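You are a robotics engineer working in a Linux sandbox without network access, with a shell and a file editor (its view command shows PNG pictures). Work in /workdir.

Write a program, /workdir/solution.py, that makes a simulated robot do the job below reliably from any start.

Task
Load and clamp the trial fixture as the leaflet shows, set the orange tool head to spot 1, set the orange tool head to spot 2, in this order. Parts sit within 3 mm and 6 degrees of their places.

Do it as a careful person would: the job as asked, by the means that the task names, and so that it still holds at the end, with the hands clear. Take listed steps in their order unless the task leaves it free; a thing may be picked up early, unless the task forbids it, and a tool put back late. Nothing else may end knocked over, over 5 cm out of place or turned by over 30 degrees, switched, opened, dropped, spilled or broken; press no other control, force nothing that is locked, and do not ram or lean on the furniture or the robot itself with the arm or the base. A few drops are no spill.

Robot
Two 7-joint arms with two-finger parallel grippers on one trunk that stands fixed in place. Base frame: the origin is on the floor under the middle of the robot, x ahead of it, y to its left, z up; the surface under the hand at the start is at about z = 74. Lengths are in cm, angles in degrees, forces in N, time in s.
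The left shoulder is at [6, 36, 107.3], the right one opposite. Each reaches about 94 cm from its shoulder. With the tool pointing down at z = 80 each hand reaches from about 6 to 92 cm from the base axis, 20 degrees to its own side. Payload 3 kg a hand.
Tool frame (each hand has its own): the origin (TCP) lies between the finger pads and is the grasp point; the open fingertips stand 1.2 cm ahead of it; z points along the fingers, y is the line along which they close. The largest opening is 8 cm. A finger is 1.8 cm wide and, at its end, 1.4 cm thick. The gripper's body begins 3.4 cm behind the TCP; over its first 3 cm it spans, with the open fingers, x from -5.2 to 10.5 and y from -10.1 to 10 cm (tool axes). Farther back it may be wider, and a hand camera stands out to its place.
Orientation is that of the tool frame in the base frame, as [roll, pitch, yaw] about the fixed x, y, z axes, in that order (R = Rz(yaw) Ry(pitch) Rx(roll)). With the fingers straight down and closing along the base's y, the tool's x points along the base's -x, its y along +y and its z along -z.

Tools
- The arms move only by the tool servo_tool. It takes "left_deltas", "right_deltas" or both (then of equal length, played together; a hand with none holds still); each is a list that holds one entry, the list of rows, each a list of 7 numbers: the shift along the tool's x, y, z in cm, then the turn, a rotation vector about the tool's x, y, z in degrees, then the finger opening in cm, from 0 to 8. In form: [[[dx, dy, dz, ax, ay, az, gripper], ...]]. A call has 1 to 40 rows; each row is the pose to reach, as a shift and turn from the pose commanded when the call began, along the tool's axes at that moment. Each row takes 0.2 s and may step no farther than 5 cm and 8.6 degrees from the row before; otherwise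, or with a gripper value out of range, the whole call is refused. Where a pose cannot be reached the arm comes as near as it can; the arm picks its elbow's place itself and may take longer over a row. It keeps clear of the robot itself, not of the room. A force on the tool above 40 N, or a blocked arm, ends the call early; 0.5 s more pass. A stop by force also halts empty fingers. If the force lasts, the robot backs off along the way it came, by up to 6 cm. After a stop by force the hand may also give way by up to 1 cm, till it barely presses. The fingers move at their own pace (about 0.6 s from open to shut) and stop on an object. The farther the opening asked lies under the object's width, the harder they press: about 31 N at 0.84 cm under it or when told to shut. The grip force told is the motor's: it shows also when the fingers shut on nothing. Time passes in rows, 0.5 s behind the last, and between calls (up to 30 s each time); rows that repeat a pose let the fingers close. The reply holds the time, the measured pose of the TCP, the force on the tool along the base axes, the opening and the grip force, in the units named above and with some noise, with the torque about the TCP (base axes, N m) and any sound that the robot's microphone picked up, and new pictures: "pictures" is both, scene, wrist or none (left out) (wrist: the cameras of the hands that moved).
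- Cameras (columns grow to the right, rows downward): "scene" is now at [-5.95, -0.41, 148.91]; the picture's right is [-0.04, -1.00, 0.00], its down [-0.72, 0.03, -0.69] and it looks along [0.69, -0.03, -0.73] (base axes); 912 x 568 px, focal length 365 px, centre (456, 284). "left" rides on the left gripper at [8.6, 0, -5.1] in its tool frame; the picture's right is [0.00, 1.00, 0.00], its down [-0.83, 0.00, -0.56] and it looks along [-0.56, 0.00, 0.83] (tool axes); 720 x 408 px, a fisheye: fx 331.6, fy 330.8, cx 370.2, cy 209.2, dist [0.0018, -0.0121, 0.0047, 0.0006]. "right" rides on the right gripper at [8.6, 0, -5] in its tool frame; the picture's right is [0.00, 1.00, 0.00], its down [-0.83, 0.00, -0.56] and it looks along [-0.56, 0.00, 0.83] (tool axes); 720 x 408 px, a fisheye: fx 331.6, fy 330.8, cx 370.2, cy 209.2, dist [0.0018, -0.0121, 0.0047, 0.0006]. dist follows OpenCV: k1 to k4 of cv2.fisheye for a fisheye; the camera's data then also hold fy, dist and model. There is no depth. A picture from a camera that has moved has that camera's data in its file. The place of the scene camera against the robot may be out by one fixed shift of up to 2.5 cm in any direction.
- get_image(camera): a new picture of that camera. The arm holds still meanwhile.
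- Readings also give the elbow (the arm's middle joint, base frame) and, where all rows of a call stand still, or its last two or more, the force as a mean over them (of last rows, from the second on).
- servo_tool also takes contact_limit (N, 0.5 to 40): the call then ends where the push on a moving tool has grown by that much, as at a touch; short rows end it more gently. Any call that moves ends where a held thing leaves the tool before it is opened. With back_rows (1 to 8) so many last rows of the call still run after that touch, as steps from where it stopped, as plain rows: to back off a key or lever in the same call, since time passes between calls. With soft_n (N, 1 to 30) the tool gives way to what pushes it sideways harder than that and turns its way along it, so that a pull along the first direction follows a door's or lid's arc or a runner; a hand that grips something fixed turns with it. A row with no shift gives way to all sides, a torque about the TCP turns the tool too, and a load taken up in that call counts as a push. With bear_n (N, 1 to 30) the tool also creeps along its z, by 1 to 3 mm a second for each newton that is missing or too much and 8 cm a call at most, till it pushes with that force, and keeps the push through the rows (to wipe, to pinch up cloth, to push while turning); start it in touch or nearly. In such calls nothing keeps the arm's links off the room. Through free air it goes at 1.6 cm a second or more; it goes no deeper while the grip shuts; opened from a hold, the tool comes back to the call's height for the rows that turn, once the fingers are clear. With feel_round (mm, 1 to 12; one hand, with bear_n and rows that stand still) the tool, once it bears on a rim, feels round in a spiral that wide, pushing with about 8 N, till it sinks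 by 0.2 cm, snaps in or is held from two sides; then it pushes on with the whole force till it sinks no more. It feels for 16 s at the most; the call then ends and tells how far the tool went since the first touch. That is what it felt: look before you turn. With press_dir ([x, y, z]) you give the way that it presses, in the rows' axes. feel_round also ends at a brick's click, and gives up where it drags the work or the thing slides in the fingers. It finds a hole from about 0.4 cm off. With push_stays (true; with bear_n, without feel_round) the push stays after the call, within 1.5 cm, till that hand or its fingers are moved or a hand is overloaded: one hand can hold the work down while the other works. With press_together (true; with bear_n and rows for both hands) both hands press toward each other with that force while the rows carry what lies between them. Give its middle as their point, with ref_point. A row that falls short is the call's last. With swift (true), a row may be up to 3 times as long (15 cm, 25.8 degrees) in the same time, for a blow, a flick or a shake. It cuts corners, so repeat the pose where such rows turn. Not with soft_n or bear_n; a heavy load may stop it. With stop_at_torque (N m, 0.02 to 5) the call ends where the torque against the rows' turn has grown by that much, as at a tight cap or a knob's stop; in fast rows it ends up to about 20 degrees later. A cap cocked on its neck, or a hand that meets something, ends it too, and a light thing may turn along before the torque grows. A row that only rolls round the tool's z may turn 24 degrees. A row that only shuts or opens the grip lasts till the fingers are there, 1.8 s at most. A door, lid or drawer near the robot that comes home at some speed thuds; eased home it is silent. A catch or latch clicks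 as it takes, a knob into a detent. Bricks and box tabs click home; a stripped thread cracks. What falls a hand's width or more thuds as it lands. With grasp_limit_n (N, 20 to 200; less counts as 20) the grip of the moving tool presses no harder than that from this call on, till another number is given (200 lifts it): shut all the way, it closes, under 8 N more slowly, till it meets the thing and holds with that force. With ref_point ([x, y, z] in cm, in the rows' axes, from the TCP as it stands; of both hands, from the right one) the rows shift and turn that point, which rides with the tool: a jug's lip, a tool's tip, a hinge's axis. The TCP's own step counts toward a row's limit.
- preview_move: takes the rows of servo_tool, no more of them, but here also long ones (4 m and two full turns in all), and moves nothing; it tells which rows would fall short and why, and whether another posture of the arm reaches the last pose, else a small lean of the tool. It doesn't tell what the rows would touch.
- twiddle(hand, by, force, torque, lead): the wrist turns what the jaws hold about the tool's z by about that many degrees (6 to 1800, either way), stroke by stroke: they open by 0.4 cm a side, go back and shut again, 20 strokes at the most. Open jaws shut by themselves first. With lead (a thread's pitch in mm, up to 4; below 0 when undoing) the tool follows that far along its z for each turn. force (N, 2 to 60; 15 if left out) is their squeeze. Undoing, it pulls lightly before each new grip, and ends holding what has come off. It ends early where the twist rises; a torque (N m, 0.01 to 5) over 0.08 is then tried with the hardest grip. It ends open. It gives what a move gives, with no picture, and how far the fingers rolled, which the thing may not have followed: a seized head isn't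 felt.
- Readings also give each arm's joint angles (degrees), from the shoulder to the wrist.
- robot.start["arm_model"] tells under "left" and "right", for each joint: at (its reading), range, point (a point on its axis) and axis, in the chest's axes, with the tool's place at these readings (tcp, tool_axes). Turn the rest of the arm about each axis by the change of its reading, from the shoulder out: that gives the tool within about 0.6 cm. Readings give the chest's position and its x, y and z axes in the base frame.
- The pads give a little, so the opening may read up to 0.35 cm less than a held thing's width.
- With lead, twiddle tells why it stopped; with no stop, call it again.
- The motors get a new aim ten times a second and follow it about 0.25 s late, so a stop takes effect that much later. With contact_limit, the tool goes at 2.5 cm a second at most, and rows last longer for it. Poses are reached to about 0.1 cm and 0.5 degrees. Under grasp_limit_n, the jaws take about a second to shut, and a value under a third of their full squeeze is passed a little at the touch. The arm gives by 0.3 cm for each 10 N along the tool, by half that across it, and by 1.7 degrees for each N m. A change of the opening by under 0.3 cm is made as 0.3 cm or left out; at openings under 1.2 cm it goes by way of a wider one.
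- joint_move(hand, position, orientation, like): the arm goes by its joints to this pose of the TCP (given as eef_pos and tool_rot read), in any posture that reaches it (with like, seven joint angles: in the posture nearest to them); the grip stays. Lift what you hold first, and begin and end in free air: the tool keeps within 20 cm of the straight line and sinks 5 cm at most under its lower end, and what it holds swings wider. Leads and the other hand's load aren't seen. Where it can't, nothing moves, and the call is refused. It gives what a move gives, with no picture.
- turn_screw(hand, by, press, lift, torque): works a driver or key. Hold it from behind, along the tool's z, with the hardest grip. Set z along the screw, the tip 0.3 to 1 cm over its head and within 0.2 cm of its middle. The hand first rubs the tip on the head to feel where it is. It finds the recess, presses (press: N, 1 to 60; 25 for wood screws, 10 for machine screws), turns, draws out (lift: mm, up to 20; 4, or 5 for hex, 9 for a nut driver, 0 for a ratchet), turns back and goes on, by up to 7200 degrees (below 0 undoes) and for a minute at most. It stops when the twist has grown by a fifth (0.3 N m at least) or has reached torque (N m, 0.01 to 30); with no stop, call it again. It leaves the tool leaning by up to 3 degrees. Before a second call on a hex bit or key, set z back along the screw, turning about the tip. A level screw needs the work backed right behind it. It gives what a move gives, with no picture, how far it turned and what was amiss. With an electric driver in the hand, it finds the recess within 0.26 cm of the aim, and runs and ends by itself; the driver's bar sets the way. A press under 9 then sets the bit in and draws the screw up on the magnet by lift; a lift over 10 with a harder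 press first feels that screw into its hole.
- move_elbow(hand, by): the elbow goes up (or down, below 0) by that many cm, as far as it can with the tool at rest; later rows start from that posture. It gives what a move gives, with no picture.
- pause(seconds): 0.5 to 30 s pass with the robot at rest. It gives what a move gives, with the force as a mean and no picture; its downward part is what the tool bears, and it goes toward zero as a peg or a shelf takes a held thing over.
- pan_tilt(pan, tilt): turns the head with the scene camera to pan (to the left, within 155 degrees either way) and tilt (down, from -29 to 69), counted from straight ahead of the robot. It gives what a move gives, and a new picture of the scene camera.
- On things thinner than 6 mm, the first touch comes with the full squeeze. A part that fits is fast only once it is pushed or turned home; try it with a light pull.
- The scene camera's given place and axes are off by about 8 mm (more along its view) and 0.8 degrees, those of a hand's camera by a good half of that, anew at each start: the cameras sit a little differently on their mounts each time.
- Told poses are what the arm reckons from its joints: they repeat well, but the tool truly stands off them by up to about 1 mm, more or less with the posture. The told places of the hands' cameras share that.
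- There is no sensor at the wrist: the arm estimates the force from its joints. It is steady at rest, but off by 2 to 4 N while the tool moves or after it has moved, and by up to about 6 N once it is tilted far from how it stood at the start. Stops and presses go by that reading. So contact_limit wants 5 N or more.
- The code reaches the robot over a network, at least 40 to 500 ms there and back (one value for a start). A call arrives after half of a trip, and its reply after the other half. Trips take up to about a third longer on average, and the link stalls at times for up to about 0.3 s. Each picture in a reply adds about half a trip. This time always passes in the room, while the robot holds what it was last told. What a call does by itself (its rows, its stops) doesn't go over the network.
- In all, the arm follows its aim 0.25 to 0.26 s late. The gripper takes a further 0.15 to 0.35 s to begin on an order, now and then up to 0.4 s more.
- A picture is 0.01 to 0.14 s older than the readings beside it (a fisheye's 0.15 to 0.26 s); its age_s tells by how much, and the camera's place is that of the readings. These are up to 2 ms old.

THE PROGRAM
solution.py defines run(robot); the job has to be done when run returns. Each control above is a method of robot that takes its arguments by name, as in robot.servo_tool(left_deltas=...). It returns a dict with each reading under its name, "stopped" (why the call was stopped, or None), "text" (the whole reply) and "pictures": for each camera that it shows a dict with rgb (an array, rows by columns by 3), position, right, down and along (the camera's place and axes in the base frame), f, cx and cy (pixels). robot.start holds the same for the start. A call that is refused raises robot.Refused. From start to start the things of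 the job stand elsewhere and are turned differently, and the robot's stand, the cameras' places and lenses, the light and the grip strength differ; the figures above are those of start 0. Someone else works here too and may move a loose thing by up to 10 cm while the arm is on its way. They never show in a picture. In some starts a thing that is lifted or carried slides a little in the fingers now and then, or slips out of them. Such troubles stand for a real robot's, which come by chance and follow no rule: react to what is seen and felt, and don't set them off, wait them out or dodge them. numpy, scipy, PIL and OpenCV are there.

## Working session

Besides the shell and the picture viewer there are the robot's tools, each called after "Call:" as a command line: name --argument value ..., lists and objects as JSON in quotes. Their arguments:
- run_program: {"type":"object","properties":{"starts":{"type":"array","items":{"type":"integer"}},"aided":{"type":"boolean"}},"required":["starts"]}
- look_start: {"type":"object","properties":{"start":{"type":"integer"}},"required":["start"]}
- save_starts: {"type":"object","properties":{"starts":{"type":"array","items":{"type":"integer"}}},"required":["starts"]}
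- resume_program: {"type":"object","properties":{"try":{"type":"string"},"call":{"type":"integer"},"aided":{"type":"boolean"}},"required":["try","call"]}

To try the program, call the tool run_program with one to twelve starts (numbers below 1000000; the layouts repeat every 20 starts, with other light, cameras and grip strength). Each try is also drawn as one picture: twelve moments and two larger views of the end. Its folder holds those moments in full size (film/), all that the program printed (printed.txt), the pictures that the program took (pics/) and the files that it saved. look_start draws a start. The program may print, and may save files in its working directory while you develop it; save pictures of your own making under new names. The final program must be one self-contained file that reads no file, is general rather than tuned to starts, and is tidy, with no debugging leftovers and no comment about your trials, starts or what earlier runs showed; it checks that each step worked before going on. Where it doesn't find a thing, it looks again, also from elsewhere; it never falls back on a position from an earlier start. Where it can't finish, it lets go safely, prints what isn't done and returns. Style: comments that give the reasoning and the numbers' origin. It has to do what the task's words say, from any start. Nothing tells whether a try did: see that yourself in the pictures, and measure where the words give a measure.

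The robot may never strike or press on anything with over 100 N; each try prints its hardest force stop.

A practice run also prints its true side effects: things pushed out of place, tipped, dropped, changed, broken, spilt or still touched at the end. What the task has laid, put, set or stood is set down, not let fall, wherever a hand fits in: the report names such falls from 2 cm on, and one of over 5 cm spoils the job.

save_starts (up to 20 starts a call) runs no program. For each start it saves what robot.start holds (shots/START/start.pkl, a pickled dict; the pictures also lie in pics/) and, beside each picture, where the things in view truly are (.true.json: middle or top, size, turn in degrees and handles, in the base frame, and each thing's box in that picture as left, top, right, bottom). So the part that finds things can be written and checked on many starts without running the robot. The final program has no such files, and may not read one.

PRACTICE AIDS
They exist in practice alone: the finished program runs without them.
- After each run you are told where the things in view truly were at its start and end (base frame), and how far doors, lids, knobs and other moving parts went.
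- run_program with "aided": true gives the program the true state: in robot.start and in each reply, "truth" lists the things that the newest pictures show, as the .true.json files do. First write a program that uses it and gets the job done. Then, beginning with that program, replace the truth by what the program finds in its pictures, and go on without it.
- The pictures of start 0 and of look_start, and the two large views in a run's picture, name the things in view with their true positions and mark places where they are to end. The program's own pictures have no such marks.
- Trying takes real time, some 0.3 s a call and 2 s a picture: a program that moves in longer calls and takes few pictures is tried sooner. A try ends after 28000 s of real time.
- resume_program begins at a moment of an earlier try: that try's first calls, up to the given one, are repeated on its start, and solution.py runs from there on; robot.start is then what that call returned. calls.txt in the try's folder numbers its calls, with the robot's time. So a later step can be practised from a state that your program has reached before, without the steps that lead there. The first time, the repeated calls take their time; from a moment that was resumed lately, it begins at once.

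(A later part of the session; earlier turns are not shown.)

View /workdir/pics/all.png

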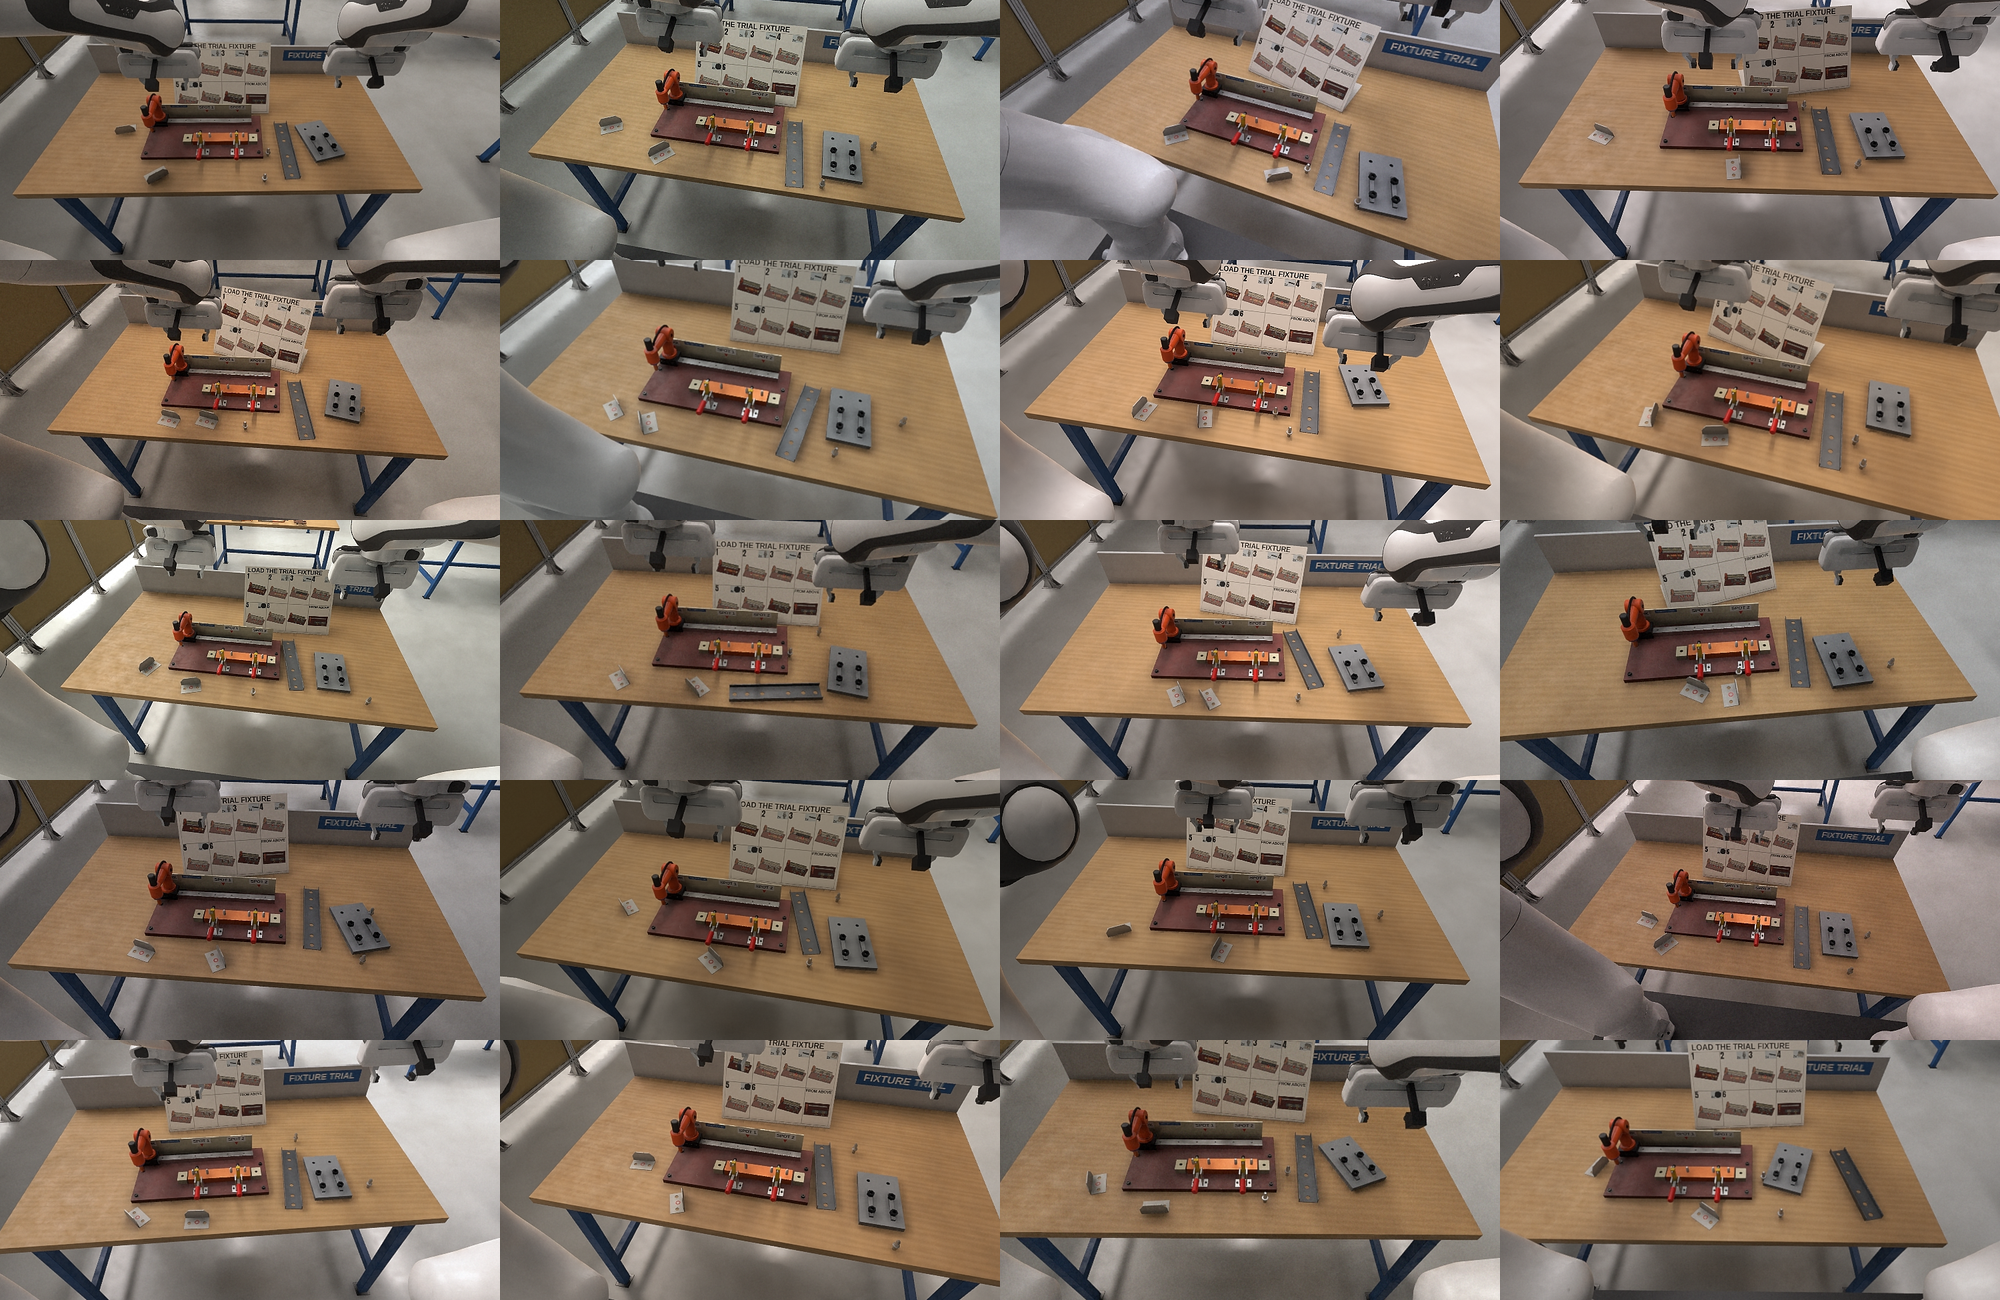

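```bash
cd /workdir; cat > lib0.py <<'E'
import numpy as np, cv2, pickle
from scipy.spatial.transform import Rotation as Rot
DOWN=np.diag([-1.,1,-1])
def Rz(a): return Rot.from_euler('z',a,degrees=True).as_matrix()
def Ry(a): return Rot.from_euler('y',a,degrees=True).as_matrix()
def Rx(a): return Rot.from_euler('x',a,degrees=True).as_matrix()
class Hand:
    def __init__(s,robot,name):
        s.robot,s.name=robot,name; s.take(robot.start); s.grip=robot.start[name+'_grip_width']; s.grip=min(8,s.grip)
        s.cp,s.cR=s.p.copy(),s.R.copy()
    def take(s,r):
        s.r=r; n=s.name
        s.p=np.array(r[n+'_eef_pos']); s.R=Rot.from_euler('xyz',r[n+'_tool_rot'],degrees=True).as_matrix()
        s.f=np.array(r[n+'_contact_force']); s.w=r[n+'_grip_width']
    def move(s,p=None,R=None,grip=None,step=4.5,hold=0,**kw):
        p=s.cp if p is None else np.array(p,float); R=s.cR if R is None else R
        if grip is not None: s.grip=grip
        d=s.cR.T@(p-s.cp); rv=Rot.from_matrix(s.cR.T@R).as_rotvec(degrees=True)
        n=int(max(1,np.ceil(np.linalg.norm(d)/step),np.ceil(np.linalg.norm(rv)/8)))
        rows=[[*map(float,d*k/n),*map(float,rv*k/n),float(s.grip)] for k in range(1,n+1)]
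        rows+= [rows[-1]]*hold
        r=s.robot.servo_tool(**{s.name+'_deltas':[rows]},**kw); s.take(r)
        if r['stopped']: s.cp,s.cR=s.p.copy(),s.R.copy(); print('STOP',r['stopped'])
        else: s.cp,s.cR=p,R
        print(s.name,'t',r['time'],'cmd',p.round(2),'at',s.p,r[s.name+'_tool_rot'],'f',s.f,'w',s.w,r[s.name+'_joint angles'])
        return r
    def look(s,target,dist,R,**kw):
        along=R@np.array([-.56,0,.83]); cam=np.array(target)-dist*along
        r=s.move(cam-R@np.array([8.6,0,-5.05]),R,hold=2,pictures='wrist',**kw)
        return r['pictures'][s.name]
E
cat lib0.py > solution.py; cat >> solution.py <<'E'
def run(robot):
    T={t['name']:t for t in robot.start['truth']} if isinstance(robot.start['truth'],list) else None
    print(robot.start['truth'])
    c=np.array(T['left toggle clamp']['pivot']); fx,fy=c[0],c[1]-6.5
    L=Hand(robot,'left');Rr=Hand(robot,'right')
    Rr.move([45,-45,110])
    L.move([45,15,112])
    L.look([81,13.6,89],36,Ry(-25)@DOWN)
    for y in (24,14,3):
        L.look([83,y,93],22,Ry(-20)@DOWN)
    for y in (3,14,24):
        L.look([78,y,83],24,Ry(-10)@DOWN)
    L.look([fx+6,fy,78],30,Ry(20)@DOWN)
    L.look([fx+6,fy-7,78],22,Ry(10)@DOWN)
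    L.look([fx+6,fy+7,78],22,Ry(10)@DOWN)
    L.move(L.p+[0,0,10])
    L.look([fx+4,fy+6,80],25,Rz(90)@DOWN)
    L.move([fx,fy,108])
    L.look([fx+10,fy+25,86],28,Rz(80)@Ry(-15)@DOWN)
    L.move([fx,fy+20,110],DOWN)
    L.look([fx+10,fy+25,86],25,Ry(-15)@DOWN)
    L.move([35,55,110],DOWN)
    r=robot.pan_tilt(pan=10,tilt=55); print(r['text'])
E
```

```text
(no output)
```

Call:
run_program --starts '[15]' --aided true

```text
start 15: the program ran to its end; ended at 37 s after 20 calls; force stops 0; side effects: none; picture: runs/003_start15/film.png
truly, at the start (base frame, cm): locating pin middle [46.1, -35.8, 76.1], turned 80.0 degrees; seat bracket middle [43.5, 50.6, 76.0], turned -105.0 degrees; locating pin middle [30.4, -27.0, 76.1], turned -41.0 degrees; seat bracket middle [33.6, 38.9, 76.0], turned -37.0 degrees; short cross member middle [44.8, -11.2, 74.8], turned 179.0 degrees; black weld nut middle [40.4, -21.8, 77.1], turned -90.0 degrees; black weld nut middle [40.4, -27.8, 77.1], turned -73.0 degrees; black weld nut middle [46.4, -21.9, 77.1], turned -56.0 degrees; black weld nut middle [46.4, -27.9, 77.1], turned -39.0 degrees; orange tool head middle [54.5, 37.5, 84.5], slid to 0.0 (shut 0.0, open 34.5); left toggle clamp middle [38.5, 18.5, 81.8], turned to 85.0 degrees (shut 0.0, open 85.0); right toggle clamp middle [38.5, 5.5, 81.8], turned to 85.0 degrees (shut 0.0, open 85.0); leaflet middle [81.6, 13.6, 87.3], turned -93.0 degrees; grey parts board middle [46.4, -24.9, 75.3], turned -90.0 degrees
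truly, at the end (base frame, cm): locating pin middle [46.1, -35.8, 76.1], turned 80.0 degrees; seat bracket middle [43.5, 50.6, 76.0], turned -105.0 degrees; locating pin middle [30.4, -27.0, 76.1], turned -41.0 degrees; seat bracket middle [33.6, 38.9, 76.0], turned -37.0 degrees; short cross member middle [44.8, -11.2, 74.8], turned 179.0 degrees; black weld nut middle [40.4, -21.8, 77.1], turned -90.0 degrees; black weld nut middle [40.4, -27.8, 77.1], turned -73.0 degrees; black weld nut middle [46.4, -21.9, 77.1], turned -56.0 degrees; black weld nut middle [46.4, -27.9, 77.1], turned -39.0 degrees; orange tool head middle [54.5, 37.5, 84.5], slid to 0.0 (shut 0.0, open 34.5); grey parts board middle [46.4, -24.9, 75.3], turned -90.0 degrees
truly, parts that move: orange tool head slides from 0 (shut) to 345 (open) mm: 0 at the start, 0 to 0 on the way, 0 at the end; left toggle clamp turns from 0 (shut) to 85 (open) degrees: 85 at the start, 85 to 85 on the way, 85 at the end; right toggle clamp turns from 0 (shut) to 85 (open) degrees: 85 at the start, 85 to 85 on the way, 85 at the end
-179.9, 10.1, -179.9] f [-2.2 -0.5  0.3] w 7.99 [14.3, 24.9, 5.6, 102.7, -8.2, 43.3, 24.8]
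left t 15.4 cmd [70.65 24.   96.8 ] at [70.64 24.01 96.78] [180.0, 10.1, -179.9] f [-3.6 -0.5  1.3] w 7.99 [6.7, 20.5, 4.4, 109.5, -5.2, 40.2, 14.4]
left t 17.9 cmd [46.18 12.   99.46] at [46.19 12.02 99.46] [-179.8, -19.9, -179.9] f [-2.3  0.9  0.6] w 7.99 [14.1, 1.7, 13.3, 126.1, 9.5, 70.2, 23.0]
left t 19.7 cmd [45.73  5.   91.66] at [45.69  4.99 91.68] [-179.9, -9.9, 179.9] f [-2.4  0.3  2.4] w 7.99 [19.7, 9.7, 16.9, 130.1, 4.2, 48.6, 33.5]
left t 21.6 cmd [45.73 19.   91.66] at [45.71 19.   91.65] [-179.9, -9.9, 179.9] f [-1.8 -0.5  0.8] w 7.99 [11.6, -0.6, 10.5, 143.1, 5.4, 46.7, 18.0]
left t 23.0 cmd [ 45.71  19.   101.65] at [ 45.7   19.   101.61] [-179.9, -9.9, 180.0] f [-2.9  2.5  1.1] w 7.99 [11.5, -11.1, 10.1, 137.9, 6.3, 62.4, 17.8]
left t 26.5 cmd [45.1 12.6 95.7] at [45.1  12.59 95.64] [-179.7, -0.2, -89.9] f [-2.8 -1.1  2. ] w 7.99 [7.4, -6.3, 23.7, 144.3, 3.9, 41.3, 118.1]
left t 27.8 cmd [ 41.1  12.  108. ] at [ 41.12  12.04 107.99] [180.0, 0.0, -90.0] f [-0.9 -0.5  1.7] w 7.99 [10.2, -23.5, 22.3, 139.9, 9.8, 62.3, 116.3]
left t 29.7 cmd [ 49.09  25.63 101.74] at [ 49.11  25.61 101.72] [179.8, 15.0, -100.2] f [-2.1  0.1  1. ] w 7.99 [-0.6, -13.3, 18.6, 141.3, -13.2, 54.1, 105.3]
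left t 32.7 cmd [ 41.1  32.  110. ] at [ 41.11  31.95 109.97] [-180.0, 0.2, 179.9] f [-2.7  2.   2. ] w 7.99 [16.2, -37.0, -8.4, 148.8, -5.5, 67.8, 11.4]
left t 34.3 cmd [41.82 37.   99.77] at [41.8  37.02 99.82] [180.0, 14.7, 179.9] f [-0.7  0.   0.5] w 7.99 [9.3, -36.2, -13.7, 168.3, -13.6, 33.0, 7.5]
left t 36.1 cmd [ 35.  55. 110.] at [ 34.96  54.97 110.02] [-179.9, 0.3, 179.9] f [-1.7  0.4  0.2] w 7.99 [-1.0, -43.2, -27.7, 149.1, -19.4, 71.5, -15.7]
time: 37.3
left_eef_pos: [35.0, 55.03, 110.0]
left_tool_rot: [179.9, 0.1, -180.0]
left_contact_force: [-2.7, 0.4, -0.3]
left_ft_torque: [-0.06, -0.41, -0.09]
left_grip_width: 7.99
left_grasp_force: 0.0
left_joint angles: [-1.0, -43.0, -27.6, 149.0, -19.5, 71.5, -15.5]
left_elbow: [-10.3, 39.5, 135.42]
right_eef_pos: [44.99, -44.99, 109.98]
right_tool_rot: [-180.0, 0.0, -180.0]
right_contact_force: [0.0, 1.2, -0.5]
right_ft_torque: [0.02, -0.15, 0.01]
right_grip_width: 7.99
right_grasp_force: 0.0
right_joint angles: [-6.2, -27.4, -6.1, 141.9, -3.1, 65.4, -10.4]
right_elbow: [-1.29, -36.1, 139.08]
chest position: [0.02, -0.01, 107.31]
chest axes: [[1.0, 0.0, 0.0], [0.0, 1.0, 0.0], [0.0, 0.0, 1.0]]
head pan, tilt: [10.1, 55.0]
```

```bash
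cd /workdir/runs/003_start15; ls . pics; head -c 5000 printed.txt; cat calls.txt | cut -c1-200
```

```text
.:
calls.txt
film
film.png
pics
printed.txt
solution.py

pics:
000_left.json
000_left.png
000_right.json
000_right.png
000_scene.json
000_scene.png
003_left.json
003_left.png
004_left.json
004_left.png
006_left.json
006_left.png
007_left.json
007_left.png
008_left.json
008_left.png
010_left.json
010_left.png
011_left.json
011_left.png
012_left.json
012_left.png
014_left.json
014_left.png
015_left.json
015_left.png
018_left.json
018_left.png
020_left.json
020_left.png
023_left.json
023_left.png
026_scene.json
026_scene.png
[{'name': 'locating pin', 'centre': [46.1, -35.8, 76.1], 'size': [1.8, 1.8, 4.3], 'yaw': 80.0, 'tilt': 0, 'foot_top_z': [74.0, 78.3]}, {'name': 'seat bracket', 'centre': [43.5, 50.6, 76.0], 'size': [7.6, 4.3, 4.0], 'yaw': -105.0, 'tilt': 0, 'foot_top_z': [74.0, 78.0]}, {'name': 'locating pin', 'centre': [30.4, -27.0, 76.1], 'size': [1.8, 1.8, 4.3], 'yaw': -41.0, 'tilt': 0, 'foot_top_z': [74.0, 78.3]}, {'name': 'seat bracket', 'centre': [33.6, 38.9, 76.0], 'size': [7.6, 4.3, 4.0], 'yaw': -37.0, 'tilt': 0, 'foot_top_z': [74.0, 78.0]}, {'name': 'short cross member', 'centre': [44.8, -11.2, 74.8], 'size': [29.0, 5.6, 1.7], 'yaw': 179.0, 'tilt': 0, 'foot_top_z': [74.0, 75.7]}, {'name': 'black weld nut', 'centre': [40.4, -21.8, 77.1], 'size': [1.9, 2.2, 1.0], 'yaw': -90.0, 'tilt': 0, 'foot_top_z': [76.6, 77.5]}, {'name': 'black weld nut', 'centre': [40.4, -27.8, 77.1], 'size': [1.9, 2.2, 1.0], 'yaw': -73.0, 'tilt': 0, 'foot_top_z': [76.6, 77.5]}, {'name': 'black weld nut', 'centre': [46.4, -21.9, 77.1], 'size': [1.9, 2.2, 1.0], 'yaw': -56.0, 'tilt': 0, 'foot_top_z': [76.6, 77.5]}, {'name': 'black weld nut', 'centre': [46.4, -27.9, 77.1], 'size': [1.9, 2.2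, 1.0], 'yaw': -39.0, 'tilt': 0, 'foot_top_z': [76.6, 77.5]}, {'name': 'orange tool head', 'centre': [54.5, 37.5, 84.5], 'handles': [[47.3, 37.5, 91.3]], 'moves': 'slides', 'axis': [0.0, -1.0, 0.0], 'now': 0.0, 'shut_open': [0.0, 34.5]}, {'name': 'left toggle clamp', 'centre': [38.5, 18.5, 81.8], 'handles': [[35.3, 18.5, 81.1]], 'moves': 'turns', 'axis': [0.0, -1.0, 0.0], 'pivot': [41.1, 18.5, 80.6], 'now': 85.0, 'shut_open': [0.0, 85.0]}, {'name': 'right toggle clamp', 'centre': [38.5, 5.5, 81.8], 'handles': [[35.3, 5.5, 81.1]], 'moves': 'turns', 'axis': [0.0, -1.0, 0.0], 'pivot': [41.1, 5.5, 80.6], 'now': 85.0, 'shut_open': [0.0, 85.0]}, {'name': 'leaflet', 'centre': [81.6, 13.6, 87.3], 'size': [42.0, 19.3, 26.5], 'yaw': -93.0, 'tilt': 0, 'foot_top_z': [74.0, 100.5]}, {'name': 'grey parts board', 'centre': [46.4, -24.9, 75.3], 'size': [12.4, 20.0, 2.6], 'yaw': -90.0, 'tilt': 0, 'foot_top_z': [74.0, 76.6]}]
right t 1.6 cmd [ 45. -45. 110.] at [ 44.94 -45.08 109.94] [179.8, 0.2, 180.0] f [ 0.7  0.8 -0.1] w 7.99 [-6.3, -27.6, -6.2, 142.1, -3.0, 65.3, -10.6]
left t 2.7 cmd [ 45.  15. 112.] at [ 45.01  14.96 111.91] [180.0, 0.1, 180.0] f [-2.1  0.7  0.6] w 7.99 [22.1, -20.4, 5.6, 133.0, 2.1, 67.2, 26.6]
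left t 4.6 cmd [ 60.03  13.6  106.62] at [ 60.05  13.61 106.6 ] [-179.9, 24.9, -180.0] f [-2.1  0.   0.9] w 7.99 [15.9, -2.2, 7.5, 129.6, -18.3, 30.9, 37.4]
left t 6.7 cmd [ 74.99  24.   104.14] at [ 74.98  23.98 104.14] [179.9, 20.1, 180.0] f [-2.1  0.1  1.5] w 7.99 [7.4, 18.9, 3.2, 104.0, -7.6, 37.6, 15.5]
left t 8.6 cmd [ 74.99  14.   104.14] at [ 75.    13.99 104.05] [179.9, 20.1, 180.0] f [-1.8  1.1  1.1] w 7.99 [15.3, 23.4, 3.8, 97.0, -12.0, 41.2, 26.3]
left t 10.3 cmd [ 74.99   3.   104.14] at [ 75.02   3.   104.11] [179.9, 20.1, 180.0] f [-1.5 -0.6  0.9] w 7.99 [23.7, 31.6, 4.2, 83.6, -15.3, 47.8, 35.6]
left t 11.8 cmd [70.65  3.   96.8 ] at [70.64  3.   96.76] [180.0, 10.1, -179.9] f [-3.2  2.1  0.9] w 7.99 [22.5, 32.5, 6.5, 90.2, -10.9, 49.0, 34.3]
left t 13.6 cmd [70.65 14.   96.8 ] at [70.66 14.   96.77] [-179.9, 10.1, -179.9] f [-2.2 -0.5  0.3] w 7.99 [14.3, 24.9, 5.6, 102.7, -8.2, 43.3, 24.8]
left t 15.4 cmd [70.65 24.   96.8 ] at [70.64 24.01 96.78] [180.0, 10.1, -179.9] f [-3.6 -0.5  1.3] w 7.99 [6.7, 20.5, 4.4, 109.5, -5.2, 40.2, 14.4]
left t 17.9 cmd [46.18 12.   99.46] at [46.19 12.02 99.46] [-179.8, -19.9, -179.9] f [-2.3  0.9  0.6] w 7.99 [14.1, 1.7, 13.3, 126.1, 9.5, 70.2, 23.0]
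left t 19.7 cmd [45.73  5.   91.66] at [45.69  4.99 91.68] [-179.9, -9.9, 179.9] f [-2.4  0.3  2.4] w 7.99 [19.7, 9.7, 16.9, 130.1, 4.2, 48.6, 33.5]
left t 21.6 cmd [45.73 19.   91.66] at [45.71 19.   91.65] [-179.9, -9.9, 179.9] f [-1.8 -0.5  0.8] w 7.99 [11.6, -0.6, 10.5, 143.1, 5.4, 46.7, 18.0]
left t 23.0 cmd [ 45.71  19.   101.65] at [ 45.7   19.   101.61] [-179.9, -9.9, 180.0] f [-2.9  2.5  1.1] w 7.99 [11.5, -11.1, 10.1, 137.9, 6.3, 62.4, 17.8]
left t 26.5 cmd [45.1 12.6 95.7] at [45.1  12.59 95.64] [-179.7, -0.2, -89.9] f [-2.8 -1.1  2. ] w 7.99 [7.4, -6.3, 23.7, 144.3, 3.9, 41.3, 118.1]
left t 27.8 cmd [ 41.1  12.  108. ] at [ 41.12  12.04 107.99] [180.0, 0.0, -90.0] f [-0.9 -0.5  1.7] w 7.99 [10.2, -23.5, 22.3, 139.9, 9.8, 62.3, 116.3]
left t 29.7 cmd [ 49.09  25.63 101.74] at [ 49.11  25.61 101.72] [179.8, 15.0, -100.2] f [-2.1  0.1  1. ] w 7.99 [-0.6, -13.3, 18.6, 141.3, -13.2, 54.1, 105.3]
left t 32.7 cmd [ 41.1  32.  110. ] at [ 41.11  31.95 109.97] [-180.0, 0.2, 179.9] f [-2.7  2.   2. ] w 7.99 [16.2, -37.0, -8.4, 148.8, -5.5, 67.8, 11.4]
left t 34.3 cmd [41.82 37.   99.77] at [41.8  37.02 99.82] [180.0, 14.7, 179.9] f [-0.7  0.   0.5] w 7.99 [9.3, -36.2, -13.7, 168.3, -13.6, 33.0, 7.5]
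left t 36.1 cmd [ 35.  55. 110.] at [ 34.96  54.97 110.02] [-179.9, 0.3, 179.9] f [-1.7  0.4  0.2] w 7.99 [-1.0, -43.2, -27.7, 149.1, -19.4, 71.5, -15.7]
time: 37.3
left_ee1 1.6 s servo_tool
2 2.7 s servo_tool
3 4.6 s servo_tool
4 6.7 s servo_tool
5 8.6 s servo_tool
6 10.3 s servo_tool
7 11.8 s servo_tool
8 13.6 s servo_tool
9 15.4 s servo_tool
10 17.9 s servo_tool
11 19.7 s servo_tool
12 21.6 s servo_tool
13 23.0 s servo_tool
14 26.5 s servo_tool
15 27.8 s servo_tool
16 29.7 s servo_tool
17 32.7 s servo_tool
18 34.3 s servo_tool
19 36.1 s servo_tool
20 37.3 s pan_tilt
```

```bash
cd /workdir; cat > mont.py <<'E'
import sys
from PIL import Image, ImageDraw
# usage: mont.py out cols scale rot files...
out,cols,sc,rot=sys.argv[1],int(sys.argv[2]),float(sys.argv[3]),int(sys.argv[4])
ims=[]
for f in sys.argv[5:]:
    crop=None
    if ':' in f: f,c=f.split(':'); crop=tuple(map(int,c.split(',')))
    im=Image.open(f).convert('RGB')
    if crop: im=im.crop(crop)
    im=im.rotate(rot,expand=True); im=im.resize((int(im.width*sc),int(im.height*sc)),Image.BICUBIC)
    ImageDraw.Draw(im).text((3,3),'/'.join(f.split('/')[-3:]),fill=(0,255,255))
    ims.append(im)
w=max(i.width for i in ims);h=max(i.height for i in ims)
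W=Image.new('RGB',(w*cols,h*((len(ims)+cols-1)//cols)))
for k,im in enumerate(ims): W.paste(im,((k%cols)*w,(k//cols)*h))
W.save(out)
E
P=runs/003_start15/pics
python3 mont.py pics/a.png 1 2.5 180 $P/003_left.png
python3 mont.py pics/b.png 2 1.4 180 $P/004_left.png $P/006_left.png $P/007_left.png $P/011_left.png $P/010_left.png $P/008_left.png
python3 mont.py pics/c.png 2 1.4 180 $P/012_left.png $P/014_left.png $P/015_left.png $P/018_left.png $P/020_left.png $P/023_left.png
```

```text
(no output)
```

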